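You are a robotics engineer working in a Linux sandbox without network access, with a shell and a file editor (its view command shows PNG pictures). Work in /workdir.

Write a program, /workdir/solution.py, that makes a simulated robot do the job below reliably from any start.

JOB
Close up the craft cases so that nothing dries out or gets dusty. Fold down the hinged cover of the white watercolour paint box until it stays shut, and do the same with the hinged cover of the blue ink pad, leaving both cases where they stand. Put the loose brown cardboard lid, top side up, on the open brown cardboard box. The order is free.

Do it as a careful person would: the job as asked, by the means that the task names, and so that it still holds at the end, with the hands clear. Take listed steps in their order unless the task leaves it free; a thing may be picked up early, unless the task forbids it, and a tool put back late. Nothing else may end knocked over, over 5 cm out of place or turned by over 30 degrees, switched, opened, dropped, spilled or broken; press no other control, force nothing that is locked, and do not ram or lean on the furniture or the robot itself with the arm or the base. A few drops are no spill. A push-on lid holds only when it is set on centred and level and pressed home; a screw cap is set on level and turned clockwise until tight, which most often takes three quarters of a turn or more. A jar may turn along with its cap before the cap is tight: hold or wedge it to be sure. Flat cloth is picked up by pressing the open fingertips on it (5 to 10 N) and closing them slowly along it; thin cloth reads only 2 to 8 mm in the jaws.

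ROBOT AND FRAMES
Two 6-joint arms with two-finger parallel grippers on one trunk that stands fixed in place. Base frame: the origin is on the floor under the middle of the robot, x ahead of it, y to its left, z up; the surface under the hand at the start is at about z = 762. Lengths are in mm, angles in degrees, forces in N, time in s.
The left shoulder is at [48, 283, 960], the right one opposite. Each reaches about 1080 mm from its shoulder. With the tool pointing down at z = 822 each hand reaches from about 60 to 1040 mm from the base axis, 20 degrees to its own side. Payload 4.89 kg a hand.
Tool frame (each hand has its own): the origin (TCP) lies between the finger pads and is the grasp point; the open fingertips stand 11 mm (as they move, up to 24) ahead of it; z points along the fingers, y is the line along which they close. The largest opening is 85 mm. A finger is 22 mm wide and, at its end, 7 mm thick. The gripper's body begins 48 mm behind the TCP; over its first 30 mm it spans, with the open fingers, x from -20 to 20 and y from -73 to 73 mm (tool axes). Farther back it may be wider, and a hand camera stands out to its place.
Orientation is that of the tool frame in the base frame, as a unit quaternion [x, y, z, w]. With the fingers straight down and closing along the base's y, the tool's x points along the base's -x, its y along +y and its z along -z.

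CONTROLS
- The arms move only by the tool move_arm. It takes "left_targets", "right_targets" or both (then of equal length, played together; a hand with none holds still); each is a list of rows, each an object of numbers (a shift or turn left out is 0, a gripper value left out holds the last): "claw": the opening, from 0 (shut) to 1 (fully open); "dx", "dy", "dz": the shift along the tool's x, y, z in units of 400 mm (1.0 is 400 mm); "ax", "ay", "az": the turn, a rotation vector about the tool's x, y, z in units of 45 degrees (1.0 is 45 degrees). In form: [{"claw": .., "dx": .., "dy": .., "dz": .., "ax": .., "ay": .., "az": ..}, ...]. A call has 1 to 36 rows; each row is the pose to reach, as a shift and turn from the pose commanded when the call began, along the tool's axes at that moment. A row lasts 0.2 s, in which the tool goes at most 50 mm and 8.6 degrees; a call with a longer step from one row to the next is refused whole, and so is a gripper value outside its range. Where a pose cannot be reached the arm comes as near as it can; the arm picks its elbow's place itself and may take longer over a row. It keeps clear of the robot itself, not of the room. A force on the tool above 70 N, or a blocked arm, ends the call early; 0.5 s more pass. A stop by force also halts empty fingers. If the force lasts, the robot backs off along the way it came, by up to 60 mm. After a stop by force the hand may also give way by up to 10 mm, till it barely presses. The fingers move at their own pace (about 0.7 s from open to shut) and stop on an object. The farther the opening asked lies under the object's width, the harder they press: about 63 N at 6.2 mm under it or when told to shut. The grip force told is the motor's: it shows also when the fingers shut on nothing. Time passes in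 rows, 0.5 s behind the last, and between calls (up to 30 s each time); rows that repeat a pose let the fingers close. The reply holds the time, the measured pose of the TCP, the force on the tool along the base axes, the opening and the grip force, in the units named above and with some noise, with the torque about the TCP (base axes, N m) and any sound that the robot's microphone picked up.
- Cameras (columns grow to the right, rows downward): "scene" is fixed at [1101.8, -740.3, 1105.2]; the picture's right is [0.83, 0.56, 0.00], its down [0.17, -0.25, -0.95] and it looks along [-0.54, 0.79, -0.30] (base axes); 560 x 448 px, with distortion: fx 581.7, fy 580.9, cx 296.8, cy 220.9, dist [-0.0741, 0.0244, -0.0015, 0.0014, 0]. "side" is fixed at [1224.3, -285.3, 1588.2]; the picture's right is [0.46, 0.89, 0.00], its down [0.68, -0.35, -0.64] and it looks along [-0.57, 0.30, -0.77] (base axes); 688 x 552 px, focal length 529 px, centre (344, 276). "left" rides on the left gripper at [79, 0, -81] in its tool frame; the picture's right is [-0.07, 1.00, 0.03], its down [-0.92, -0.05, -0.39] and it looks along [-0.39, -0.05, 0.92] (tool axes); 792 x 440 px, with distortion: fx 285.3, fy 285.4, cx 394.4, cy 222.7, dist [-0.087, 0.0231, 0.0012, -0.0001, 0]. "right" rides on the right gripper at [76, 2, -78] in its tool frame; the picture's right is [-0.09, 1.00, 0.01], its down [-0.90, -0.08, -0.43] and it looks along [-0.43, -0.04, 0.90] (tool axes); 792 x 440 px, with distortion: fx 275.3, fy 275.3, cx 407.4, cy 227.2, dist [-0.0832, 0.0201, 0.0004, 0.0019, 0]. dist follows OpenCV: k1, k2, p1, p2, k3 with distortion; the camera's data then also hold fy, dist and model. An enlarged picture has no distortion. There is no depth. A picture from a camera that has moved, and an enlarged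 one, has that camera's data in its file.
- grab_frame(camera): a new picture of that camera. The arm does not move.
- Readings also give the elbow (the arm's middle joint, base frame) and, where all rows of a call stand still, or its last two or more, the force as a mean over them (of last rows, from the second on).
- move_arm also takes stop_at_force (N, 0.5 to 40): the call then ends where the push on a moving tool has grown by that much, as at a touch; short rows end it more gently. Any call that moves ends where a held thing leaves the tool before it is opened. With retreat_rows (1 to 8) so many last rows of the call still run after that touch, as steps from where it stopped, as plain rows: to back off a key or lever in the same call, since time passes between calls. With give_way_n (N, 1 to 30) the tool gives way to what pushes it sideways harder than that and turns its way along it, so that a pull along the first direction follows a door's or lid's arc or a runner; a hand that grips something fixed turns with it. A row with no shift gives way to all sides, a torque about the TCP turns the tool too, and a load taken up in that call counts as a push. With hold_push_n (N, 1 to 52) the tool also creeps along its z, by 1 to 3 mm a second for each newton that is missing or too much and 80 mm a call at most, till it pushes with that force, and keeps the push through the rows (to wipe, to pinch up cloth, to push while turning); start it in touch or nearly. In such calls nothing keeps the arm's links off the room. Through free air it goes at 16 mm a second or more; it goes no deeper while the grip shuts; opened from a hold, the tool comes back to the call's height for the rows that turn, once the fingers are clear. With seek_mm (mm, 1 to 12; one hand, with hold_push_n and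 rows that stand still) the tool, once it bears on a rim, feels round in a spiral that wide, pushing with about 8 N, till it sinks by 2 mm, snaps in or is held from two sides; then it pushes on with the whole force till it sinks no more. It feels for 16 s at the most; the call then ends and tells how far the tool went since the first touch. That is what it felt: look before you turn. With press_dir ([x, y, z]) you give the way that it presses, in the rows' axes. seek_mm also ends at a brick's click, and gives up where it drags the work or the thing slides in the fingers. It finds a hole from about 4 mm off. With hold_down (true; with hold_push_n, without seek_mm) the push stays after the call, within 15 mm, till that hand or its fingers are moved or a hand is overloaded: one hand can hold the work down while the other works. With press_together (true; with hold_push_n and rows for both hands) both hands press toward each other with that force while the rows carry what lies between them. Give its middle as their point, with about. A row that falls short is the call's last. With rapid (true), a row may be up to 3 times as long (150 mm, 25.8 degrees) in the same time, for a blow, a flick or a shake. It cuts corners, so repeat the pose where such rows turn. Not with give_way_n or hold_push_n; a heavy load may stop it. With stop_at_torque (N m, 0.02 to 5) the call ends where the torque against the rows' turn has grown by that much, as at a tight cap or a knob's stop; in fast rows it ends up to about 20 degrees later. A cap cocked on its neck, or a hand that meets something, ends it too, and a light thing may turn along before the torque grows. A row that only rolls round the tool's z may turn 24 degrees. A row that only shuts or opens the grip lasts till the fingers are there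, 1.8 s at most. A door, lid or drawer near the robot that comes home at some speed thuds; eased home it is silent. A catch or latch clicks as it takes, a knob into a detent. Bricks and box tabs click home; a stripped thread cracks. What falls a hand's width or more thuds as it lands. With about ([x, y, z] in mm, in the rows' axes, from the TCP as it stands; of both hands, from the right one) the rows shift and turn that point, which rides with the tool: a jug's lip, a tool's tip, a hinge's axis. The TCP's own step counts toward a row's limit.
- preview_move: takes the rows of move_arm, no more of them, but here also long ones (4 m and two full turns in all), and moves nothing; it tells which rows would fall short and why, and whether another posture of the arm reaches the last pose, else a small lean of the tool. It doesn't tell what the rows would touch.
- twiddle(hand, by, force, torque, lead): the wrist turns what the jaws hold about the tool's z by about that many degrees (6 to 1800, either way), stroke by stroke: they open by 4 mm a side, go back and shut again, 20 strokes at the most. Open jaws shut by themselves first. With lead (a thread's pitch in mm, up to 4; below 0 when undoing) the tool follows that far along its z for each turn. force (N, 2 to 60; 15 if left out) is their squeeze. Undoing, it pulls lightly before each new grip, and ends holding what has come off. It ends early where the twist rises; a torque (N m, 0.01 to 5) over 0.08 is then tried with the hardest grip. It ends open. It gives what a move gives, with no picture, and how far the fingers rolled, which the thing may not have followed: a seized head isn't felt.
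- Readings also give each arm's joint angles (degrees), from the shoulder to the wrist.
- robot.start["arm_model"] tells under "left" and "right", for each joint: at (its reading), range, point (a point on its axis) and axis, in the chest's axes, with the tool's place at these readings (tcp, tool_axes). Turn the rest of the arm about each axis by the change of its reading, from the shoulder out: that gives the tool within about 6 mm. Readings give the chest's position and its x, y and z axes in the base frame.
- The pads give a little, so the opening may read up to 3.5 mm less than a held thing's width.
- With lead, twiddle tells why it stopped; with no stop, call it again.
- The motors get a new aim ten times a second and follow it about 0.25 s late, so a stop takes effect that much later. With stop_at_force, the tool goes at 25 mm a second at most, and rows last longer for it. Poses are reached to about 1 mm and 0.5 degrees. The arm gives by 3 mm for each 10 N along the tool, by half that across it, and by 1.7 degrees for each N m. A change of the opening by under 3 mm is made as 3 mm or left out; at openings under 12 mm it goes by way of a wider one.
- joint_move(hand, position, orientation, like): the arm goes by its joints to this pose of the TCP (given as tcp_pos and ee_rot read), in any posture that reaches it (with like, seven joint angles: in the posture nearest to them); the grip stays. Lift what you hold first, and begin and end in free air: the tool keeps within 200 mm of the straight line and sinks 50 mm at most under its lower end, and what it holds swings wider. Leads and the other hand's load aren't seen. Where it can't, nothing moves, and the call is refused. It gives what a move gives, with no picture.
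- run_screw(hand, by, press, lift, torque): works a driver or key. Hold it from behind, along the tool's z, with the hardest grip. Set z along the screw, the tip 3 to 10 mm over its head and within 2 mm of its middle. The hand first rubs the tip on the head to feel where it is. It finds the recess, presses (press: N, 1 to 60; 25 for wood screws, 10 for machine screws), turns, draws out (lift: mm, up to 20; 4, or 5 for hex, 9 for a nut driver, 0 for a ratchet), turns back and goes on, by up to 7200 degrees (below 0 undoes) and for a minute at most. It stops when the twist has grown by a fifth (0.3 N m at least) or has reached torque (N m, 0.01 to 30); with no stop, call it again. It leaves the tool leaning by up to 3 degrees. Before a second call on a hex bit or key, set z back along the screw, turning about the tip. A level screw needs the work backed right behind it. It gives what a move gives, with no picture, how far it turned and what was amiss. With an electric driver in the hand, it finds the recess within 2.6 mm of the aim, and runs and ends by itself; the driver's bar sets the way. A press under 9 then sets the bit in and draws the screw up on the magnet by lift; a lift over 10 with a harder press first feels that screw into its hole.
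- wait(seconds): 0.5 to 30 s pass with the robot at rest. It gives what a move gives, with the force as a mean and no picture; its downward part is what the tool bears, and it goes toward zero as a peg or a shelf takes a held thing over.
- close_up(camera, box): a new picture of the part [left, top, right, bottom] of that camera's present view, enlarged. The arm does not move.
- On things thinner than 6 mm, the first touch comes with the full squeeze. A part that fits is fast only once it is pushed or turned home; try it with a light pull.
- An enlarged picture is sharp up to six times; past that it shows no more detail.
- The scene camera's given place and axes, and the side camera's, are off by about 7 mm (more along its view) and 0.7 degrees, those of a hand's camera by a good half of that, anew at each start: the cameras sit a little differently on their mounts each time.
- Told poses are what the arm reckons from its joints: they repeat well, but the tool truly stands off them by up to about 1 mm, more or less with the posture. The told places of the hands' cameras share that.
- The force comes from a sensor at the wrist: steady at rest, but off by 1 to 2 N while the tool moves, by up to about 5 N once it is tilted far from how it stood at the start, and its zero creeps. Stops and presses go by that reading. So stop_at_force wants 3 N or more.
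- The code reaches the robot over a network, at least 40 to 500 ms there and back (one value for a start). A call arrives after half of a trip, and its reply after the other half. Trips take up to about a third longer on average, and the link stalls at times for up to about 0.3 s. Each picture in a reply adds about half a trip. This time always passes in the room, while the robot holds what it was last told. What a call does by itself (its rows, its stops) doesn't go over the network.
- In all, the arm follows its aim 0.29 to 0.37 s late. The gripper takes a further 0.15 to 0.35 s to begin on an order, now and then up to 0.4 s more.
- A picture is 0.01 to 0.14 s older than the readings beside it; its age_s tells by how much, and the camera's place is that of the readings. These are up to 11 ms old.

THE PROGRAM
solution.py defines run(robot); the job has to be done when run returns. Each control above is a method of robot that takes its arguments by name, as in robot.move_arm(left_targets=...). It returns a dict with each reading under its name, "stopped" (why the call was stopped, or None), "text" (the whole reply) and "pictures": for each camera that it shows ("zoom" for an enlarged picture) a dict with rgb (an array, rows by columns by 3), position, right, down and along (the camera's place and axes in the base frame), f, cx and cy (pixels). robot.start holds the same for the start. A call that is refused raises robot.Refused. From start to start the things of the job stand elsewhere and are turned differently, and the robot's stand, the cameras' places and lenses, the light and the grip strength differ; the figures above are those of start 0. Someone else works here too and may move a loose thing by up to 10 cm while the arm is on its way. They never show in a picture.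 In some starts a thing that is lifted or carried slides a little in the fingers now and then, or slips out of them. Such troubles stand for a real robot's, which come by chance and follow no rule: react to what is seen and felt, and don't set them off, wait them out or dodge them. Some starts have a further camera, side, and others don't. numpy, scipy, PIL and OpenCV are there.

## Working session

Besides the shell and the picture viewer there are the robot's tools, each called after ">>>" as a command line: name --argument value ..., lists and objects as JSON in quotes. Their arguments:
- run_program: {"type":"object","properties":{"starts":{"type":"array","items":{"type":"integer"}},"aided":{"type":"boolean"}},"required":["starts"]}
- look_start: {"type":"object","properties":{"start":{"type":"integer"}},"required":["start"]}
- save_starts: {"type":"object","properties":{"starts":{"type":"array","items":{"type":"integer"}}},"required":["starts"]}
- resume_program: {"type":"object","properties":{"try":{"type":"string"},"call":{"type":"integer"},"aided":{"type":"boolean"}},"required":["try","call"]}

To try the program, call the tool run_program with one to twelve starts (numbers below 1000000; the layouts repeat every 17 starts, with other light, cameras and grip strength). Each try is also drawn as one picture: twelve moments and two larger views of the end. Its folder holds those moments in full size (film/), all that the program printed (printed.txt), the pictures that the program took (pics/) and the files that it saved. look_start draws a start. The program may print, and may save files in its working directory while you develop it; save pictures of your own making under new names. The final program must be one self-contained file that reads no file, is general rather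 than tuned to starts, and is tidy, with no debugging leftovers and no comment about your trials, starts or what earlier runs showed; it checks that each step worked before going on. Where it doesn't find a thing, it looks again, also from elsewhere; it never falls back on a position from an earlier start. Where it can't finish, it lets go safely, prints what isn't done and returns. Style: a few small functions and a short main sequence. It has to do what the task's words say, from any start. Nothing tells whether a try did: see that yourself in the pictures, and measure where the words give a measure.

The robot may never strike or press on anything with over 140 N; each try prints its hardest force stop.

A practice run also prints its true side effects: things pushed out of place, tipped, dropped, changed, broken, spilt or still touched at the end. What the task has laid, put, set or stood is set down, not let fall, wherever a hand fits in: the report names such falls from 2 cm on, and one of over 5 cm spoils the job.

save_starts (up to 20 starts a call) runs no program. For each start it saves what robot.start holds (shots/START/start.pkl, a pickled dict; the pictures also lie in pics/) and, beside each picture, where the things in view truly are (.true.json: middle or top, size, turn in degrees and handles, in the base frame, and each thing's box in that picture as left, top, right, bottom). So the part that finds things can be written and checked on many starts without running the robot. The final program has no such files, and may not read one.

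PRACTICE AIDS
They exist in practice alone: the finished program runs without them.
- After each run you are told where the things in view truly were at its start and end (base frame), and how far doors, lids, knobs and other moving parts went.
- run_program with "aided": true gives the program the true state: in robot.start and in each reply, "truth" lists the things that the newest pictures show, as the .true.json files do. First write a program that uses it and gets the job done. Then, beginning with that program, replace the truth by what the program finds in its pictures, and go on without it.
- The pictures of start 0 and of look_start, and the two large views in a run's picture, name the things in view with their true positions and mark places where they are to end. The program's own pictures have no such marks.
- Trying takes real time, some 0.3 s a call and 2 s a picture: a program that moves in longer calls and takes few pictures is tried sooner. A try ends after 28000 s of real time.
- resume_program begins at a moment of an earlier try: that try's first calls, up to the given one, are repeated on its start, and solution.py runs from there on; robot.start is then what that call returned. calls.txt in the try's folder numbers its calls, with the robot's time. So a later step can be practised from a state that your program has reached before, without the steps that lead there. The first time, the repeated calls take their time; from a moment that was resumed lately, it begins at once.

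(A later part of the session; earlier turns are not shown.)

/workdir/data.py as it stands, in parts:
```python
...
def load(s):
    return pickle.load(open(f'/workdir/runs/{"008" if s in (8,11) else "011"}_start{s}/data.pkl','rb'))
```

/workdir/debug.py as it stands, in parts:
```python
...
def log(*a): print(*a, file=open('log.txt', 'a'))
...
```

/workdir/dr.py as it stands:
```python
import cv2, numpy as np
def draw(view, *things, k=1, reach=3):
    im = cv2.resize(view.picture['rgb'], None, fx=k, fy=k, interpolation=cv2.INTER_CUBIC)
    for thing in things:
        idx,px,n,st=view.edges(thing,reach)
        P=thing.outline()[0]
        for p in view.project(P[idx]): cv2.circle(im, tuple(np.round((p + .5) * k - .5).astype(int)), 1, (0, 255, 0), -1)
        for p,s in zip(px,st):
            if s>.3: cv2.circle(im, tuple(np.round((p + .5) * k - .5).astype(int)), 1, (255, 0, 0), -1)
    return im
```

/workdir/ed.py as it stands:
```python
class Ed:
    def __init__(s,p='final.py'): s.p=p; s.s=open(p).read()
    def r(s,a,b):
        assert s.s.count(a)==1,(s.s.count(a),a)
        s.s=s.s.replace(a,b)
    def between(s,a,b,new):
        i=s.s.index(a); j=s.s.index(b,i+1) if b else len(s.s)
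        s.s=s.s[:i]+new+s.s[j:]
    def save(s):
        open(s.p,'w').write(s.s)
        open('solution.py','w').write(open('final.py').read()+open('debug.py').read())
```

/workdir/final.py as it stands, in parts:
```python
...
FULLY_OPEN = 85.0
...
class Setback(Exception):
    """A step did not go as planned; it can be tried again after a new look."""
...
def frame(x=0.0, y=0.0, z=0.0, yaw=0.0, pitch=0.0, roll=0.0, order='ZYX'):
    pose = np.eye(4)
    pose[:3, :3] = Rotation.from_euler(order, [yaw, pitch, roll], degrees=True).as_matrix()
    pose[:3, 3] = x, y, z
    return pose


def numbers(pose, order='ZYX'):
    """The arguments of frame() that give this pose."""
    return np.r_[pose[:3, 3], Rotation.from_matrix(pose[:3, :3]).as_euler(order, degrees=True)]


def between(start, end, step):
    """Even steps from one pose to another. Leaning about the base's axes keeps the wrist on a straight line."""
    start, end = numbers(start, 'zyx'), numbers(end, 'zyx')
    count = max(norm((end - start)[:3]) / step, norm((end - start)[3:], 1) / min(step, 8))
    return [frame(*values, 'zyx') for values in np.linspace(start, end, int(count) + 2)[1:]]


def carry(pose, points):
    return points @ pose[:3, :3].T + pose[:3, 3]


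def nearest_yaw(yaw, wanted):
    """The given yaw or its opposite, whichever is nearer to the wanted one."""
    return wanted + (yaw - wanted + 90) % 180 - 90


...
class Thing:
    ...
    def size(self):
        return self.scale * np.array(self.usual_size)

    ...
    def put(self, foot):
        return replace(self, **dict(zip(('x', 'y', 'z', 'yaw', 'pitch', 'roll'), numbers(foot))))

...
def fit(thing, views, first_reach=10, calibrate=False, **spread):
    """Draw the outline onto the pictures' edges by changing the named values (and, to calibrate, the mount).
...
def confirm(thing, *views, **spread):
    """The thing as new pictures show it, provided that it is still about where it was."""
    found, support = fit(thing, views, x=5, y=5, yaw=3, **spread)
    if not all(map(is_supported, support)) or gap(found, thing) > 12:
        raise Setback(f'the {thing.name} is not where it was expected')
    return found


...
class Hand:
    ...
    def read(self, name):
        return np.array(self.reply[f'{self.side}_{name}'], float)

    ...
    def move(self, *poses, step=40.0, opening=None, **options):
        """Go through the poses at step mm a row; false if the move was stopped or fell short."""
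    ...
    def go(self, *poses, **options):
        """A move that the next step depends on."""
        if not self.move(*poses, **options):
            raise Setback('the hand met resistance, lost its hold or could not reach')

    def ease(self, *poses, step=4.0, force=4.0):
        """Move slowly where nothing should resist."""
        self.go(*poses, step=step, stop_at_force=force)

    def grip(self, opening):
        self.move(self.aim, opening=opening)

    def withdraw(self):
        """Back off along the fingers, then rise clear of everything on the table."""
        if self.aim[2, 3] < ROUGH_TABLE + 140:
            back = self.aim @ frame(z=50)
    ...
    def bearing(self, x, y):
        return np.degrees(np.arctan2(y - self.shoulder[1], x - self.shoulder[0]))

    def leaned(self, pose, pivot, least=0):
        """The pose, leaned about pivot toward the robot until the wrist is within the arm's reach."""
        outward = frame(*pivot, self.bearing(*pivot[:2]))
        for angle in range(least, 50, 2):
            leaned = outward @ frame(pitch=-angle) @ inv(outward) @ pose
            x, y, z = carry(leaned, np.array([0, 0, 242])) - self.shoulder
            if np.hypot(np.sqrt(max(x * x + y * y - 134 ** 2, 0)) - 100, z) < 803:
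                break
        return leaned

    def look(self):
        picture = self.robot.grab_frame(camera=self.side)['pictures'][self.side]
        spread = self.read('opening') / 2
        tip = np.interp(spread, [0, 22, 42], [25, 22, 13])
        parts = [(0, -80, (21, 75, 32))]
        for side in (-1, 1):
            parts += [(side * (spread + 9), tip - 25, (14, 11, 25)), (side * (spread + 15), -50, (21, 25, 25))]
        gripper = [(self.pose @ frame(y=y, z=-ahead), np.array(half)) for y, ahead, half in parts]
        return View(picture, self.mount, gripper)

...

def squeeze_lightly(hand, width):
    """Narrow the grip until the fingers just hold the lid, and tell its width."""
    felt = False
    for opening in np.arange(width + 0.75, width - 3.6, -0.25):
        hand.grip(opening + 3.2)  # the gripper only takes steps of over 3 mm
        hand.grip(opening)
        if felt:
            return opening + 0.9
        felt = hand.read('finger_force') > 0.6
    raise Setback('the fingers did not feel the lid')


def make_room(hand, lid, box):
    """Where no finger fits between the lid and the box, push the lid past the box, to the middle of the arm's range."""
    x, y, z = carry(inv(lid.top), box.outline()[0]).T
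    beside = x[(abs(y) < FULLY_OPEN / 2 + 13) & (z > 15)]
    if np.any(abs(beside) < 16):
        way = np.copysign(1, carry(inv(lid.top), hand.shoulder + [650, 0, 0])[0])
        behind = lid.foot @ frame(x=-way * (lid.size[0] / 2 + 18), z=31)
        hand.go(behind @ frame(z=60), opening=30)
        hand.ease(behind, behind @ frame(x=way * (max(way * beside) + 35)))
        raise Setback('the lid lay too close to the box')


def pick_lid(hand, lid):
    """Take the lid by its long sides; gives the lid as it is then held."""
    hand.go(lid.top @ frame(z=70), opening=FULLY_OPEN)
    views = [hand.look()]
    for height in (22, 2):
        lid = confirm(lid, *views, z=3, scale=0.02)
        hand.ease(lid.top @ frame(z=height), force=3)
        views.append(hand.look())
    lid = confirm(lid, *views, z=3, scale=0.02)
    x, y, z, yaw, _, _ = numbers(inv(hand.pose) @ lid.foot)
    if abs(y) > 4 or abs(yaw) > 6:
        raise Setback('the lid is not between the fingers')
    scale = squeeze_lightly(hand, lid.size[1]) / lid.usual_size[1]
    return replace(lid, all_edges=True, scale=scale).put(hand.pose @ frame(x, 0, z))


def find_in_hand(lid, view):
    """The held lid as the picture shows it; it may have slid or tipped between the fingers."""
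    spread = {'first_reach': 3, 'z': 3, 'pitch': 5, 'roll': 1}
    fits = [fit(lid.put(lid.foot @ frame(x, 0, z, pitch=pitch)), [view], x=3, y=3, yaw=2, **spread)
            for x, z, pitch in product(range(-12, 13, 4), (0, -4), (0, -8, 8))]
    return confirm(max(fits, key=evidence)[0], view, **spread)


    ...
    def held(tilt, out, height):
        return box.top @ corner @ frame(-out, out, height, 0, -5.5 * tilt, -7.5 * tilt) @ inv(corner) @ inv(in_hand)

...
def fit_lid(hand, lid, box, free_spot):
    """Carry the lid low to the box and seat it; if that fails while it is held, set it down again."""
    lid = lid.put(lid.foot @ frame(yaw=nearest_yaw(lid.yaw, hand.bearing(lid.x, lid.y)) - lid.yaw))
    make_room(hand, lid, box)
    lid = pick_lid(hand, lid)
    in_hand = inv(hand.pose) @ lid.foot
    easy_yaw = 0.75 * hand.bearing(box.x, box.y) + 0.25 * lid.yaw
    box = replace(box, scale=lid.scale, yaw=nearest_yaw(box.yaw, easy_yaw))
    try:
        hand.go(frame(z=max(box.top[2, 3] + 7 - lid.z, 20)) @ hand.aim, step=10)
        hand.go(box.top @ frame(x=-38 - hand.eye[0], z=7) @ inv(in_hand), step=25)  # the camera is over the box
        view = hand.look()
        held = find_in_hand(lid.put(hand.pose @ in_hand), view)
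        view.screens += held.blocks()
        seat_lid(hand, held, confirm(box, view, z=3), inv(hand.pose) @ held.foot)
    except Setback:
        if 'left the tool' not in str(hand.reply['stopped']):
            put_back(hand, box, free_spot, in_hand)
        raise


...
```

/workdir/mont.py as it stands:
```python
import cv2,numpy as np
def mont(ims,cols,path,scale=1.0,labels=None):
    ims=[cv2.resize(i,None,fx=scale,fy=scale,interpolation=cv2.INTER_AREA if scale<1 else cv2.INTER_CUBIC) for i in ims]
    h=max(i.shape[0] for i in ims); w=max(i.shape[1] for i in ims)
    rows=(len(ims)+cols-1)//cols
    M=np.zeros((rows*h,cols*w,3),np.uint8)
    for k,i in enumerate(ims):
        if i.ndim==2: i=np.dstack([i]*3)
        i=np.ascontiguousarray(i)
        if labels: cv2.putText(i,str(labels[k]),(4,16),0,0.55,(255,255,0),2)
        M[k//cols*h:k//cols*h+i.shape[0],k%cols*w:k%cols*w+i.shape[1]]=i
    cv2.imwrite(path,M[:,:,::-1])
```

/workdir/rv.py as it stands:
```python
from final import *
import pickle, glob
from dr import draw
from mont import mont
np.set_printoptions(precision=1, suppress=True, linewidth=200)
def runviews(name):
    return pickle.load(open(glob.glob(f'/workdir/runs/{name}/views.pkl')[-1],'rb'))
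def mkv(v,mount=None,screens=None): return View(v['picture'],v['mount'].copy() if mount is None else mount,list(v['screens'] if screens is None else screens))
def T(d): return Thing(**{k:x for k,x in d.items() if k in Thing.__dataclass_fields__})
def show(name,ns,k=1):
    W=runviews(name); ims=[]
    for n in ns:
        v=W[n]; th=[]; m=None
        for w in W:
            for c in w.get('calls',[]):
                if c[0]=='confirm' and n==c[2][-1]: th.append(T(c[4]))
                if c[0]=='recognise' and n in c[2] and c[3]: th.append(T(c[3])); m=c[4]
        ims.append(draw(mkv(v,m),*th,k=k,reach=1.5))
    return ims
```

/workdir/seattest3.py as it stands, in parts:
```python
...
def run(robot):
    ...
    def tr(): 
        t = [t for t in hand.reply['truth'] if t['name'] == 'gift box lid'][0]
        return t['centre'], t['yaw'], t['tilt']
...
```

```bash
cd /workdir; sed -n '16,26p' runs/039_start3400/log.txt | cut -c1-200; cat > gs.py <<'E'
import glob,re,sys
for d in sorted(glob.glob(f'runs/{sys.argv[1]}*/log.txt')):
    L=open(d).read().split('\n')
    seq=[]
    for i,l in enumerate(L):
        m=re.search(r'\] o (\S+) (\S+) (\S+)',l)
        if m and m.group(1)!='None' and 74<float(m.group(1))<84: seq.append(m.groups())
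        else:
            if len(seq)>1:
                after=[m.groups()[1:] for x in L[i:i+8] if (m:=re.search(r'\] o (None) (\S+) (\S+)',x))]
                d_=[x.split(' d ')[1] for x in L[i:i+4] if x.startswith('CONF') and 'lid' in x]
                print(d[5:-8].replace('start',''),'w %.1f'%(float(seq[1][0])-.75),' '.join('/'.join(s) for s in seq[1::2][-3:]),'|',' '.join(a[1] for a in after),d_,'LEFT'*any('left the' in x or 'tool' in x for x in L[i:i+8]))
            seq=[]
E
python gs.py '0[23]'
```

```text
HOLD 76.85 429.2 ([699.0, 300.0, 795.0], -8.0, 1) 77.9 None
HOLD force 1.08 484.1
   mv l 485.9 [699.2 300.1 780.3  -7.9   0.4   0.1] err [0.2 0.1 0. ] F [ 0.8 -0.3  0.5] o None 77.9 0.7   
   mv l 487.8 [699.1 300.2 780.3  -7.9   0.4   0.1] err [ 0.   0.2 -0. ] F [ 0.7 -0.2  0.1] o 85.0 85.3 0.0   
   mv l 489.1 [699.1 300.2 780.3  -7.9   0.4   0.1] err [0.1 0.2 0. ] F [ 0.7 -0.3  0.1] o None 85.3 0.1   
   mv l 490.8 [699.  300.1 780.4  -7.9  -0.1   0.4] err [-0.   0.   0.1] F [ 0.6 -0.4  0. ] o 79.8 80.2 0.0   
   mv l 492.7 [699.  300.1 780.5  -7.9  -0.1   0.4] err [-0.   0.   0.2] F [ 0.7 -0.1 -0.2] o 76.6 79.9 0.0   
   mv l 493.8 [698.9 300.1 786.6  -7.9  -0.1   0.4] err [ -0.1   0.1 -18.7] F [ 0.7 -1.   0.2] o None 77.5 1.8 : the held thing left the tool; the comman  
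HOLD 76.6 496.1 ([699.0, 300.0, 777.0], -8.0, 0) 77.5 None
HOLD force 1.504 551.0
   mv l 552.3 [699.  300.1 780.   -7.9  -0.1   0. ] err [-0.   0.1 -0.3] F [ 0.5 -1.   1.3] o None 77.5 2.0   
021_0 w 77.5 77.51/78.4/0.1 77.26/77.6/2.1 77.01/78.0/0.9 | 1.0 0.6 0.9 1.1 1.3 1.8 ['[ 6.2  0.1 -1.6 -0.7  2.4 -0.4]'] LEFT
021_0 w 78.0 78.29/78.8/0.1 78.04/78.0/0.7 77.79/78.0/0.1 | 0.2 0.5 0.3 0.0 0.0 0.1 ['[ 0.3 -0.1 -0.9 -0.1 -0.1  0.4]'] 
022_2 w 78.1 77.59/78.4/0.1 77.34/78.0/1.3 77.09/78.0/0.5 | 0.2 0.4 0.3 0.8 0.3 0.5 ['[ 0.  0.  0. -0.  0. -0.]'] 
022_2 w 77.4 78.14/78.4/0.0 77.89/78.4/0.7 77.64/78.4/1.6 | 1.8 2.0 2.0 1.9 1.8 1.4 ['[-0.1 -0.3  0.1  0.1  0.1  0.9]'] 
022_2 w 83.2 82.23/79.9/0.0 81.98/79.9/0.0 81.73/83.2/0.1 | 0.1 0.0 [] 
022_3 w 79.7 77.48/78.5/0.0 77.23/78.0/1.5 76.98/78.0/0.4 | 0.8 1.0 0.3 0.9 0.5 1.3 ['[-0.1 -0.   0.1  0.  -0.1  0.1]'] 
022_4 w 77.7 77.67/78.5/0.1 77.42/78.1/1.7 77.17/78.1/0.4 | 0.6 0.4 0.4 0.8 1.0 1.0 ['[-0.   0.   0.1 -0.   0.  -0.1]'] 
022_5 w 77.7 77.7/78.3/0.1 77.45/77.7/1.7 77.2/77.9/1.0 | 1.0 1.1 1.2 0.9 1.6 2.4 ['[-0.  -0.   0.1  0.   0.1  0. ]'] 
022_6 w 78.4 77.62/78.3/0.0 77.37/77.7/1.5 77.12/77.9/0.9 | 1.2 0.4 1.0 1.2 1.1 0.9 ['[-0.  -0.1  0.2  0.   0.1  0.1]'] 
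022_7 w 78.4 78.16/78.9/0.1 77.91/78.0/0.7 77.66/78.0/0.3 | 0.4 0.4 0.2 0.5 0.6 0.5 ['[-0.  -0.   0.1 -0.   0.1  0. ]'] 
022_8 w 78.5 77.72/78.3/0.1 77.47/77.7/1.9 77.22/77.9/1.0 | 0.6 1.3 1.1 1.2 1.1 2.5 ['[-0.  -0.1  0.1  0.   0.1  0.2]'] LEFT
024_1 w 77.7 77.48/78.4/0.0 77.23/78.0/1.2 76.98/78.0/0.5 | 0.8 0.7 0.6 1.2 1.0 0.8 ['[-0.  -0.   0.1 -0.   0.1 -0.1]'] 
024_2 w 78.2 77.5/78.4/0.1 77.25/78.0/1.3 77.0/78.0/0.4 | 0.3 0.0 0.5 0.0 0.5 0.3 ['[-0.1  0.   0.1  0.   0.1  0. ]'] 
024_4 w 78.0 77.72/78.5/0.1 77.47/78.1/1.7 77.22/78.1/0.9 | 0.5 0.7 0.3 0.3 0.5 0.6 ['[-0.   0.   0.1 -0.   0.  -0. ]'] 
024_8 w 78.2 77.67/78.3/0.0 77.42/77.7/1.4 77.17/77.7/1.3 | 0.9 0.7 1.3 1.6 0.9 2.6 ['[-0.   0.1  0.  -0.  -0.  -0.2]'] LEFT
025_10 w 77.4 77.65/78.4/0.1 77.4/78.1/1.9 77.15/78.1/1.2 | 0.8 1.3 0.6 1.4 1.0 1.3 ['[-0. -0.  0.  0.  0. -0.]'] 
025_11 w 78.3 77.55/78.0/0.0 77.3/77.5/2.6 77.05/78.0/1.6 | 1.3 1.1 1.2 1.2 1.5 2.6 ['[-0. -0.  0.  0.  0. -0.]'] 
025_12 w 77.7 77.73/78.4/0.1 77.48/77.6/1.7 77.23/78.1/1.4 | 0.8 0.9 1.5 0.8 1.4 1.5 ['[-0.   0.1  0.  -0.   0.  -0.2]'] 
025_13 w 78.0 77.54/78.5/0.1 77.29/77.5/2.6 77.04/77.5/1.2 | 1.6 0.9 0.9 1.3 1.2 3.0 ['[-0.   0.1  0.1 -0.   0.1 -0.2]'] LEFT
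025_14 w 78.2 77.67/78.4/0.1 77.42/78.0/2.0 77.17/78.0/1.2 | 0.8 0.9 1.1 0.4 1.2 0.8 ['[-0.  -0.   0.1 -0.   0.   0. ]'] 
025_15 w 78.0 77.8/78.4/0.1 77.55/78.0/1.0 77.3/78.0/0.5 | 0.3 0.6 0.5 0.4 0.3 0.2 ['[-0.1  0.   0.1 -0.   0.1 -0. ]'] 
025_16 w 77.4 77.61/78.4/0.0 77.36/77.6/1.8 77.11/78.0/0.7 | 0.3 0.6 0.7 0.9 1.4 1.4 ['[-0.1  0.1  0.1 -0.1  0.1 -0.1]'] 
025_9 w 77.8 77.81/78.5/0.0 77.56/77.5/2.0 77.31/77.5/1.4 | 1.1 0.5 0.9 0.8 1.4 1.4 ['[-0.   0.   0.1  0.   0.1  0. ]'] LEFT
025_9 w 77.5 77.71/78.5/0.1 77.46/77.5/1.7 77.21/77.5/0.8 | 1.3 1.0 1.1 1.3 0.9 2.3 ['[-0. -0.  0.  0.  0. -0.]'] LEFT
028_0 w 78.3 77.54/78.4/0.0 77.29/77.6/1.7 77.04/78.0/0.9 | 1.5 0.5 0.1 0.1 [] 
028_0 w 77.6 77.57/78.4/0.0 77.32/77.6/1.5 77.07/78.0/1.4 | 0.6 1.2 1.1 0.7 1.0 1.9 ['[-0.   0.   0.  -0.   0.  -0.1]'] 
028_10 w 77.5 77.51/78.4/0.0 77.26/77.6/1.7 77.01/78.1/0.7 | 0.8 1.1 0.0 0.1 [] 
028_10 w 77.6 77.6/78.4/0.0 77.35/77.6/1.9 77.1/78.1/0.6 | 1.1 0.9 0.7 0.9 0.2 1.8 ['[-0.  -0.   0.1  0.   0.   0. ]'] 
028_3 w 78.4 77.65/78.5/0.0 77.4/78.0/1.4 77.15/78.0/1.0 | 0.9 0.7 0.0 0.0 [] 
028_3 w 77.8 77.3/78.0/0.1 77.05/77.5/2.4 76.8/78.0/1.1 | 1.0 1.0 1.0 1.1 1.5 1.4 ['[-0.   0.   0.1 -0.   0.2 -0. ]'] 
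028_5 w 77.3 77.52/78.3/0.0 77.27/77.7/2.5 77.02/77.9/1.0 | 1.7 0.8 0.0 0.1 [] 
028_5 w 77.6 77.57/78.3/0.0 77.32/77.9/2.7 77.07/77.9/1.1 | 1.3 0.8 1.7 0.8 1.1 1.7 ['[-0.1  0.1  0.1 -0.   0.1 -0.2]'] 
028_6 w 78.2 77.49/78.3/0.0 77.24/77.9/1.4 76.99/77.9/0.5 | 0.7 0.6 0.2 0.1 [] 
028_6 w 78.5 77.73/78.3/0.1 77.48/77.9/1.2 77.23/77.9/0.9 | 0.6 0.8 0.0 0.4 0.3 1.1 ['[-0.1 -0.   0.2  0.   0.1  0.1]'] 
028_7 w 77.8 77.53/78.3/0.1 77.28/77.7/1.9 77.03/78.0/0.6 | 1.0 0.9 0.0 0.1 [] 
028_7 w 77.5 77.54/78.3/0.1 77.29/77.7/1.5 77.04/78.0/1.0 | 1.1 1.2 1.1 1.1 2.1 1.8 ['[-0.1 -0.1  0.2  0.   0.1  0.1]'] LEFT
029_0 w 77.4 77.69/78.4/0.1 77.44/78.0/2.1 77.19/78.0/1.1 | 1.4 1.1 0.1 0.1 0.0 [] 
029_0 w 77.6 77.59/78.4/0.0 77.34/77.6/1.9 77.09/78.0/0.9 | 1.2 1.2 1.1 1.1 1.4 1.8 ['[-0. -0.  0. -0.  0. -0.]'] 
029_13 w 78.0 77.49/78.5/0.0 77.24/77.5/2.5 76.99/78.0/1.0 | 1.6 1.7 0.1 0.0 0.1 [] 
029_13 w 78.5 77.51/78.5/0.0 77.26/77.5/2.0 77.01/78.0/0.9 | 0.9 1.2 1.6 1.4 1.1 2.6 ['[-0.1  0.1  0.1 -0.   0.  -0.1]'] LEFT
029_15 w 78.1 77.57/78.4/0.0 77.32/78.0/0.9 77.07/78.0/0.7 | 0.1 0.2 0.0 0.1 0.1 [] 
029_15 w 78.1 78.35/78.8/0.0 78.1/78.0/0.7 77.85/78.0/0.0 | 0.0 0.1 0.0 0.0 0.1 0.0 ['[-0.1 -0.   0.   0.1 -0.1  0. ]'] 
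029_16 w 77.6 77.62/78.4/0.1 77.37/77.6/2.0 77.12/78.0/0.7 | 0.8 0.4 0.2 0.1 0.0 [] 
029_16 w 77.4 78.11/80.4/8.8 77.86/80.4/8.8 | 8.2 8.9 8.9 8.3 8.8 ['[-0.   0.1  0.  -0.1 -0.  -0.5]'] LEFT
029_2 w 78.4 77.64/78.4/0.0 77.39/78.0/1.1 77.14/78.0/0.7 | 0.0 0.4 0.1 0.1 0.1 [] 
029_2 w 77.8 77.32/78.0/0.1 77.07/77.6/1.8 76.82/77.6/2.4 | 2.6 2.4 2.9 2.2 2.3 3.1 ['[-0.1  0.   0.1 -0.   0.1 -0. ]'] LEFT
029_9 w 77.8 77.59/78.5/0.0 77.34/77.5/1.6 77.09/77.5/0.7 | 0.9 1.3 0.1 0.0 0.0 [] 
029_9 w 77.9 78.61/80.3/4.7 78.36/80.1/5.8 | 6.2 6.1 6.1 5.8 6.4 ['[-0.  -0.   0.   0.   0.   0.1]'] LEFT
029_9 w 77.7 78.47/80.1/9.0 78.22/80.1/8.4 | 7.9 7.9 7.2 7.8 8.2 ['[-0.  -0.   0.   0.  -0.   0.1]'] LEFT
029_9 w 77.9 78.68/80.3/4.8 78.43/80.1/6.2 | 6.3 6.7 5.8 5.7 5.7 ['[-0.  -0.   0.   0.   0.   0.1]'] LEFT
029_9 w 77.6 78.37/80.1/8.8 78.12/80.1/7.5 | 8.0 8.3 7.9 8.1 7.9 ['[-0.  -0.   0.   0.   0.   0.1]'] LEFT
029_9 w 77.8 78.53/80.3/5.1 78.28/80.1/6.1 | 6.4 6.1 6.7 5.9 6.6 ['[-0.   0.   0.   0.   0.   0.1]'] LEFT
029_9 w 78.2 78.94/80.3/4.8 78.69/80.1/6.3 | 6.3 5.6 6.0 5.8 5.6 ['[-0.  -0.   0.   0.   0.   0.1]'] LEFT
030_0 w 78.1 77.58/78.4/0.1 77.33/77.6/2.2 77.08/78.0/1.4 | 1.0 0.9 0.1 0.1 [] 
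030_0 w 78.3 77.51/78.4/0.1 77.26/77.6/2.3 77.01/78.0/0.6 | 0.4 0.9 0.7 1.2 0.4 1.6 ['[-0.1  0.   0.1  0.   0.1  0. ]'] LEFT
030_16 w 77.5 77.55/78.4/0.0 77.3/77.6/2.1 77.05/78.0/0.6 | 0.9 0.5 0.0 0.0 [] 
030_16 w 78.1 77.6/78.4/0.0 77.35/78.0/1.9 77.1/78.0/1.0 | 0.7 1.0 1.0 0.7 0.9 1.2 ['[-0.1 -0.   0.1  0.   0.1  0. ]'] LEFT
030_9 w 77.8 77.59/78.5/0.1 77.34/77.5/1.7 77.09/77.5/1.1 | 0.9 1.3 0.1 0.0 [] 
030_9 w 77.9 77.61/78.5/0.0 77.36/77.5/2.2 77.11/78.0/0.8 | 0.9 0.6 1.4 1.1 1.3 2.1 ['[-0.   0.   0.1  0.   0.   0. ]'] LEFT
031_9 w 77.6 77.64/78.5/0.1 77.39/77.5/1.8 77.14/77.5/1.4 | 0.9 0.7 0.1 0.0 [] 
032_16 w 77.8 77.53/78.4/0.1 77.28/77.6/2.2 77.03/78.0/0.8 | 1.0 1.3 0.1 0.0 [] 
032_16 w 77.9 77.67/78.4/0.1 77.42/78.0/2.1 77.17/78.0/1.3 | 1.0 0.7 1.2 0.9 1.2 1.0 ['[-0.  -0.   0.1  0.   0.1  0.1]'] LEFT
032_9 w 77.9 77.64/78.5/0.1 77.39/77.5/1.9 77.14/77.5/1.1 | 1.6 0.6 0.1 0.1 [] 
032_9 w 77.6 77.64/78.5/0.1 77.39/77.5/1.6 77.14/78.0/1.1 | 1.5 1.4 1.1 1.4 1.4 2.4 ['[-0.  0.  0.  0.  0.  0.]'] LEFT
033_13 w 77.9 77.68/78.5/0.0 77.43/77.5/2.3 77.18/77.5/1.1 | 0.8 1.4 1.9 0.0 0.0 [] 
033_13 w 78.0 77.7/78.5/0.1 77.45/77.5/2.2 77.2/78.0/0.7 | 1.3 1.1 1.2 1.1 1.9 3.1 ['[-0.   0.   0.1 -0.   0.1 -0.1]'] LEFT
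033_14 w 78.5 77.54/78.4/0.1 77.29/77.6/2.8 77.04/78.0/0.9 | 1.3 1.2 1.3 0.1 0.1 [] 
033_14 w 77.4 77.68/78.4/0.0 77.43/78.0/1.8 77.18/78.0/1.1 | 0.6 1.3 0.8 0.8 0.5 2.5 ['[-0.  -0.1  0.   0.   0.1  0.2]'] 
033_9 w 78.4 77.62/78.5/0.0 77.37/77.5/1.5 77.12/77.5/0.9 | 1.1 0.8 1.1 0.0 0.2 [] LEFT
033_9 w 77.8 77.51/78.5/0.0 77.26/77.5/1.4 77.01/77.5/0.5 | 0.3 0.8 1.2 0.7 1.4 2.5 ['[-0.  -0.   0.   0.   0.   0.1]'] LEFT
034_1711 w 77.9 77.39/78.1/0.0 77.14/77.7/3.7 76.89/77.7/2.2 | 1.9 1.7 1.9 1.6 2.1 3.1 ['[-0.   0.   0.1  0.   0.  -0.1]'] 
034_1714 w 78.1 77.62/78.5/0.1 77.37/78.0/1.5 77.12/78.0/1.2 | 0.9 0.5 0.6 0.6 0.3 ['[-0.1  0.   0.2 -0.   0.1 -0.1]'] 
034_1714 w 78.0 77.27/78.0/0.1 77.02/77.5/2.6 76.77/77.5/3.5 | 3.4 3.4 3.4 3.1 2.7 ['[-0.1 -0.   0.2 -0.   0.1  0. ]'] 
034_1714 w 78.1 77.56/78.5/0.0 77.31/78.0/1.6 77.06/78.0/0.0 | 0.9 0.9 1.0 0.6 0.7 1.4 ['[-0.1  0.   0.2 -0.   0.2 -0. ]'] 
035_1714 w 77.8 77.6/78.5/0.1 77.35/78.0/1.7 77.1/78.0/0.2 | 0.8 0.7 0.6 0.6 0.9 0.7 ['[-0.1  0.   0.2 -0.   0.1 -0.1]'] 
035_3400 w 77.8 77.57/78.5/0.0 77.32/77.9/1.1 77.07/77.9/0.3 | 0.8 0.7 0.8 0.1 0.1 0.2 ['[-0.   0.   0.2 -0.  -0.2 -0.1]'] 
035_3400 w 78.2 78.25/78.9/0.1 78.0/77.9/0.7 77.75/77.9/0.2 | 0.1 0.0 0.3 1.0 0.0 0.0 ['[ 0.  -0.   0.1  0.  -0.2  0.1]'] 
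039_3400 w 76.3 77.1/77.9/1.3 | 1.9 1.8 0.1 [] 
039_3400 w 76.1 76.85/77.9/0.8 | 0.5 0.7 0.1 [] 
039_3400 w 75.8 76.6/79.9/0.0 | 1.8 2.0 0.0 [] LEFT
039_3400 w 76.3 77.1/77.9/0.8 | 0.6 1.0 0.1 [] 
039_3400 w 76.1 76.85/77.9/1.3 | 0.1 0.9 0.0 [] 
039_3400 w 75.8 76.6/77.9/1.9 | 2.2 1.7 [] 
```

```bash
cd /workdir && cp final.py final_v035.py && python - <<'E'
from ed import Ed
e=Ed()
e.r("""        self.move(self.aim, opening=opening)

""","""        self.move(self.aim, opening=opening)
        if abs(self.read('opening') - opening) > 1.5:  # the fingers may begin late
            self.move(self.aim)

""")
e.between("    def leaned(self, pose","    def look(self):",'''    def reaches(self, pose):
        x, y, z = carry(pose, np.array([0, 0, 242])) - self.shoulder
        return np.hypot(np.sqrt(max(x * x + y * y - 134 ** 2, 0)) - 100, z) < 803

    def leaned(self, pose, pivot, least=0):
        """The pose, leaned about pivot toward the robot until the wrist is within the arm's reach."""
        outward = frame(*pivot, self.bearing(*pivot[:2]))
        poses = (outward @ frame(pitch=-angle) @ inv(outward) @ pose for angle in range(least, 50, 2))
        return next(filter(self.reaches, poses), pose)

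''')
e.between("def squeeze_lightly(","def make_room(",'''def pinch(hand, opening):
    """The grip force at this opening. The gripper only takes steps of over 3 mm."""
    hand.grip(opening + 3.2)
    hand.grip(opening)
    return hand.read('finger_force')


def squeeze_lightly(hand, width):
    """Narrow the grip until the fingers just hold the lid, and tell its width."""
    for opening in np.arange(width + 0.75, width - 3.4, -0.25):
        force = pinch(hand, opening)
        if force > 0.6:
            opening -= np.interp(force, [0.7, 1.1], [0.75, 0.25])
            pinch(hand, opening)
            return opening + 0.9
    raise Setback('the fingers did not feel the lid')


''')
e.between("def pick_lid(","def find_in_hand(",'''def easy_slant(hand, *tops):
    """The least lean of the hand about its closing line at which it reaches over all these frames."""
    slants = [frame(pitch=-angle) for angle in range(0, 45, 4)]
    return next((slant for slant in slants if all(hand.reaches(top @ slant @ frame(z=70)) for top in tops)), frame())


def pick_lid(hand, lid, slant):
    """Take the lid by its long sides; gives the lid as it is then held."""
    hand.go(lid.top @ slant @ frame(z=70), opening=FULLY_OPEN)
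    views = [hand.look()]
    for height in (22, 2):
        lid = confirm(lid, *views, z=3, scale=0.02)
        hand.ease(lid.top @ slant @ frame(z=height), force=3)
        views.append(hand.look())
    lid = confirm(lid, *views, z=3, scale=0.02)
    x, y, z, yaw, pitch, _ = numbers(inv(hand.pose) @ lid.foot)
    if abs(y) > 4 or abs(yaw) > 6:
        raise Setback('the lid is not between the fingers')
    scale = squeeze_lightly(hand, lid.size[1]) / lid.usual_size[1]
    return replace(lid, all_edges=True, scale=scale).put(hand.pose @ frame(x, 0, z, pitch=pitch))


''')
e.r("""    make_room(hand, lid, box)
    lid = pick_lid(hand, lid)
    in_hand = inv(hand.pose) @ lid.foot
    easy_yaw = 0.75 * hand.bearing(box.x, box.y) + 0.25 * lid.yaw
    box = replace(box, scale=lid.scale, yaw=nearest_yaw(box.yaw, easy_yaw))
""","""    box = replace(box, yaw=nearest_yaw(box.yaw, 0.75 * hand.bearing(box.x, box.y) + 0.25 * lid.yaw))
    make_room(hand, lid, box)
    lid = pick_lid(hand, lid, easy_slant(hand, lid.top, box.top @ frame(x=55)))
    in_hand, box = inv(hand.pose) @ lid.foot, replace(box, scale=lid.scale)
    camera_over_box = box.top @ frame(x=-38 - carry(inv(in_hand), hand.eye)[0], z=7) @ inv(in_hand)
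""")
e.r("""        hand.go(box.top @ frame(x=-38 - hand.eye[0], z=7) @ inv(in_hand), step=25)  # the camera is over the box
""","""        hand.go(camera_over_box, step=25)
""")
e.save()
E
cat > t32.py <<'E'
from rv import *
import json
truth={}
for f in glob.glob('shots/*/pics/*.true.json'):
    s=int(f.split('/')[1])
    J=json.load(open(f)); J=J if isinstance(J,list) else J.get('things',[])
    for t in J:
        if t['name']=='gift box': truth[s%17]=t
for d in sorted(glob.glob('runs/02[45]*')+glob.glob('runs/03[45]*')):
    W=runviews(d[5:]); s=int(d.split('start')[1])
    for n,w in enumerate(W):
        cs=[c for c in w.get('calls',[]) if c[0]=='confirm' and c[1]['hollow']]
        if cs:
            c=cs[0]; t=truth[s%17]; out=[]
            for ae,z in((False,3),(True,3),(False,1.2)):
                f,sup=fit(replace(T(c[1]),all_edges=ae),[mkv(w,None,c[5])],x=5,y=5,yaw=3,z=z)
                out+=[numbers(inv(frame(*t['centre'][:2],c[1]['z'],nearest_yaw(t['yaw'],f.yaw)))@f.foot)[:4],round(float(sup[0].mean()),2),len(sup[0])]
            print(d[5:],*out); break
E
OMP_NUM_THREADS=1 python t32.py; OMP_NUM_THREADS=1 python dry.py 0 30
```

```text
024_start1 [ 2.7 -1.2 -3.   0.5] 0.83 32 [ 2.7 -1.2 -3.   0.5] 0.83 32 [ 2.8 -0.5 -0.2  0.5] 0.67 32
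024_start2 [ 0.5  0.3  1.8 -0.3] 0.9 32 [ 0.5  0.3  1.8 -0.3] 0.9 32 [ 0.5  0.3  1.3 -0.3] 0.92 32
024_start4 [ 2.2  0.9 -0.1 -0.8] 0.89 32 [ 2.2  0.9 -0.1 -0.8] 0.89 32 [ 2.2  0.8 -0.1 -0.8] 0.89 32
024_start8 [ 0.4  1.3  3.9 -0.4] 0.88 32 [ 0.4  1.3  3.9 -0.4] 0.88 32 [-0.1  0.7  0.9 -0.4] 0.87 33
025_start10 [-0.1  0.4 -0.6  0.2] 0.89 32 [-0.1  0.4 -0.6  0.2] 0.89 32 [-0.1  0.4 -0.4  0.2] 0.89 32
025_start11 [ 0.1  0.1 -1.4 -0.4] 0.84 32 [ 0.1  0.1 -1.4 -0.4] 0.84 32 [ 0.2  0.3 -0.7 -0.1] 0.81 32
025_start12 [ 0.8  1.1 -1.6  0.1] 0.87 33 [ 0.8  1.1 -1.6  0.1] 0.87 33 [ 0.9  1.1 -1.2  0.1] 0.85 33
025_start13 [-0.5  1.9  0.4 -0.5] 0.89 32 [-0.5  1.9  0.4 -0.5] 0.89 32 [-0.5  1.9  0.3 -0.5] 0.89 32
025_start14 [ 2.  -0.3 -0.5 -0.2] 0.91 32 [ 2.  -0.3 -0.5 -0.2] 0.92 56 [ 2.  -0.3 -0.5 -0.1] 0.9 32
025_start15 [-1.7 -0.3  2.  -0.1] 0.89 32 [-1.7 -0.3  2.  -0.1] 0.89 32 [-1.9  0.3  0.2 -0.2] 0.87 32
025_start16 [ 0.7  2.2 -2.1  0.4] 0.83 32 [ 0.7  2.2 -2.1  0.4] 0.83 32 [ 0.9  2.  -0.3  0.9] 0.75 32
025_start9 [-0.   1.1 -0.3  0.4] 0.93 20 [-0.   1.1 -0.3  0.4] 0.93 20 [-0.   1.1 -0.3  0.4] 0.93 20
034_start1711 [-0.2  0.1 -1.6  0. ] 0.76 32 [-0.2  0.1 -1.6  0. ] 0.76 32 [-0.1 -0.1 -0.3  0. ] 0.69 32
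034_start1714 [ 1.3 -0.2 -1.8 -0. ] 0.62 13 [ 3.1 -0.4 -1.8 -0.2] 0.7 56 [ 1.3 -0.7 -0.2  0.1] 0.42 12
035_start1714 [ 2.9 -0.1 -1.6 -0.1] 0.78 38 [ 2.9 -0.1 -1.6 -0.1] 0.78 38 [ 3.  -0.1 -0.9 -0.1] 0.74 38
035_start3400 [ 0.8  0.6 -2.5 -0.5] 0.92 38 [ 0.8  0.6 -2.5 -0.5] 0.92 38 [ 1.   1.1 -0.7 -0.5] 0.91 38
[ -61.  -13.   22.   85.   72. -119.] [ 45.  72. 139. 210. 118.  83.] 372.45177394080423 911.9152801939504
```

```bash
cd /workdir && python - <<'E'
from ed import Ed
e=Ed()
e.r("""    lid = pick_lid(hand, lid, easy_slant(hand, lid.top, box.top @ frame(x=55)))
    in_hand, box = inv(hand.pose) @ lid.foot, replace(box, scale=lid.scale)
    camera_over_box = box.top @ frame(x=-38 - carry(inv(in_hand), hand.eye)[0], z=7) @ inv(in_hand)
""","""    half_over = frame(x=40, z=7)
    lid = pick_lid(hand, lid, easy_slant(hand, lid.top, box.top @ half_over))
    in_hand, box = inv(hand.pose) @ lid.foot, replace(box, scale=lid.scale, all_edges=True)
""")
e.r("camera_over_box, step=25","box.top @ half_over @ inv(in_hand), step=25")
e.save()
E
OMP_NUM_THREADS=1 python dry.py 0 60
```

```text
[ -61.  -13.   21.   85.   72. -119.] [ 45.  75. 139. 210. 118.  83.] 341.85590688673057 911.8894566224624
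```

>>> run_program --starts '[3400,3401]'

```text
start 3400: the program ran to its end; ended at 516 s after 205 calls; force stops 0; side effects: none; picture: runs/040_start3400/film.png
truly, at the start (base frame, mm): gift box lid middle [810.0, 427.0, 770.0], turned -83.0 degrees; gift box middle [818.0, 57.0, 782.0], turned -8.0 degrees; ink pad lid middle [832.0, -368.0, 805.0], turned to 100.2 degrees (shut 0.0, open 180.0); paint box lid middle [850.0, -119.0, 803.0], turned to 100.5 degrees (shut 0.0, open 180.0); ink pad middle [786.0, -364.0, 769.0], turned -95.0 degrees; paper circle middle [926.0, -526.0, 763.0], its own corners [[908.0, -506.0, 763.0], [905.0, -544.0, 763.0], [943.0, -547.0, 763.0], [946.0, -509.0, 763.0]], 100% lying open; glue cap middle [997.0, -452.0, 836.0], turned -95.0 degrees; paint box middle [806.0, -115.0, 768.0], turned -95.0 degrees; glue stick middle [997.0, -452.0, 805.0], turned -95.0 degrees
truly, at the end (base frame, mm): gift box lid middle [826.0, 52.0, 798.0], turned -9.0 degrees; gift box middle [826.0, 53.0, 782.0], turned -9.0 degrees; ink pad lid middle [788.0, -365.0, 776.0], turned to -0.0 degrees (shut 0.0, open 180.0); paint box lid middle [806.0, -115.0, 776.0], turned to -0.0 degrees (shut 0.0, open 180.0); ink pad middle [789.0, -365.0, 769.0], turned -95.0 degrees
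truly, parts that move: ink pad lid turns from 0 (shut) to 180 (open) degrees: 100.2 at the start, -0 to 101.9 on the way, -0 at the end; paint box lid turns from 0 (shut) to 180 (open) degrees: 100.5 at the start, -0 to 102.8 on the way, -0 at the end; glue stick knob turns from 0 (shut) to 360 (open) degrees: -0 at the start, -0 to -0 on the way, -0 at the end; peg's sprung half turns from 0 (shut) to 14 (open) degrees: -0 at the start, -0 to -0 on the way, -0 at the end; lamp switch turns from -12 (shut) to 12 (open) degrees: 12 at the start, 12 to 12 on the way, 12 at the end; peg's sprung half turns from 0 (shut) to 14 (open) degrees: -0 at the start, -0 to -0 on the way, -0 at the end; peg's sprung half turns from 0 (shut) to 14 (open) degrees: -0 at the start, -0 to -0 on the way, -0 at the end
Looking again: the cardboard lid is not where it was expected.

start 3401: the program ran to its end; ended at 315 s after 136 calls; force stops 0; side effects: none; picture: runs/040_start3401/film.png
truly, at the start (base frame, mm): gift box lid middle [810.0, 596.0, 776.0], turned -128.0 degrees; gift box middle [714.0, 382.0, 788.0], turned -125.0 degrees; ink pad lid middle [873.0, -247.0, 811.0], turned to 100.2 degrees (shut 0.0, open 180.0); paint box lid middle [846.0, 1.0, 808.0], turned to 100.4 degrees (shut 0.0, open 180.0); ink pad middle [826.0, -252.0, 775.0], turned -85.0 degrees; paint box middle [803.0, -3.0, 774.0], turned -85.0 degrees; pen cap middle [893.0, 363.0, 774.0], turned -166.0 degrees; felt pen middle [880.0, 415.0, 775.0], turned -166.0 degrees; glue cap middle [1050.0, -301.0, 842.0], turned -85.0 degrees; paper circle middle [992.0, -387.0, 769.0], its own corners [[972.0, -370.0, 769.0], [975.0, -408.0, 769.0], [1013.0, -404.0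, 769.0], [1010.0, -366.0, 769.0]], 100% lying open; glue stick middle [1050.0, -301.0, 811.0], turned -85.0 degrees; glue stick knob middle [1050.0, -301.0, 774.0], turned to -0.0 degrees (shut 0.0, open 360.0)
truly, at the end (base frame, mm): gift box lid middle [718.0, 382.0, 804.0], turned -125.0 degrees; gift box middle [717.0, 383.0, 788.0], turned -125.0 degrees; ink pad lid middle [827.0, -251.0, 782.0], turned to -0.0 degrees (shut 0.0, open 180.0); paint box lid middle [803.0, -3.0, 782.0], turned to -0.0 degrees (shut 0.0, open 180.0)
truly, parts that move: ink pad lid turns from 0 (shut) to 180 (open) degrees: 100.2 at the start, -0 to 101.9 on the way, -0 at the end; paint box lid turns from 0 (shut) to 180 (open) degrees: 100.4 at the start, -0 to 102.4 on the way, -0 at the end; glue stick knob turns from 0 (shut) to 360 (open) degrees: -0 at the start, -0 to -0 on the way, -0 at the end; lamp head turns from -20 (shut) to 70 (open) degrees: 27.6 at the start, 27.6 to 27.6 on the way, 27.6 at the end; lamp switch turns from -12 (shut) to 12 (open) degrees: 12 at the start, 12 to 12 on the way, 12 at the end; peg's sprung half turns from 0 (shut) to 14 (open) degrees: -0 at the start, -0 to -0 on the way, -0 at the end; peg's sprung half turns from 0 (shut) to 14 (open) degrees: -0 at the start, -0 to -0 on the way, -0 at the end; peg's sprung half turns from 0 (shut) to 14 (open) degrees: -0 at the start, -0 to -0 on the way, -0 at the end
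```

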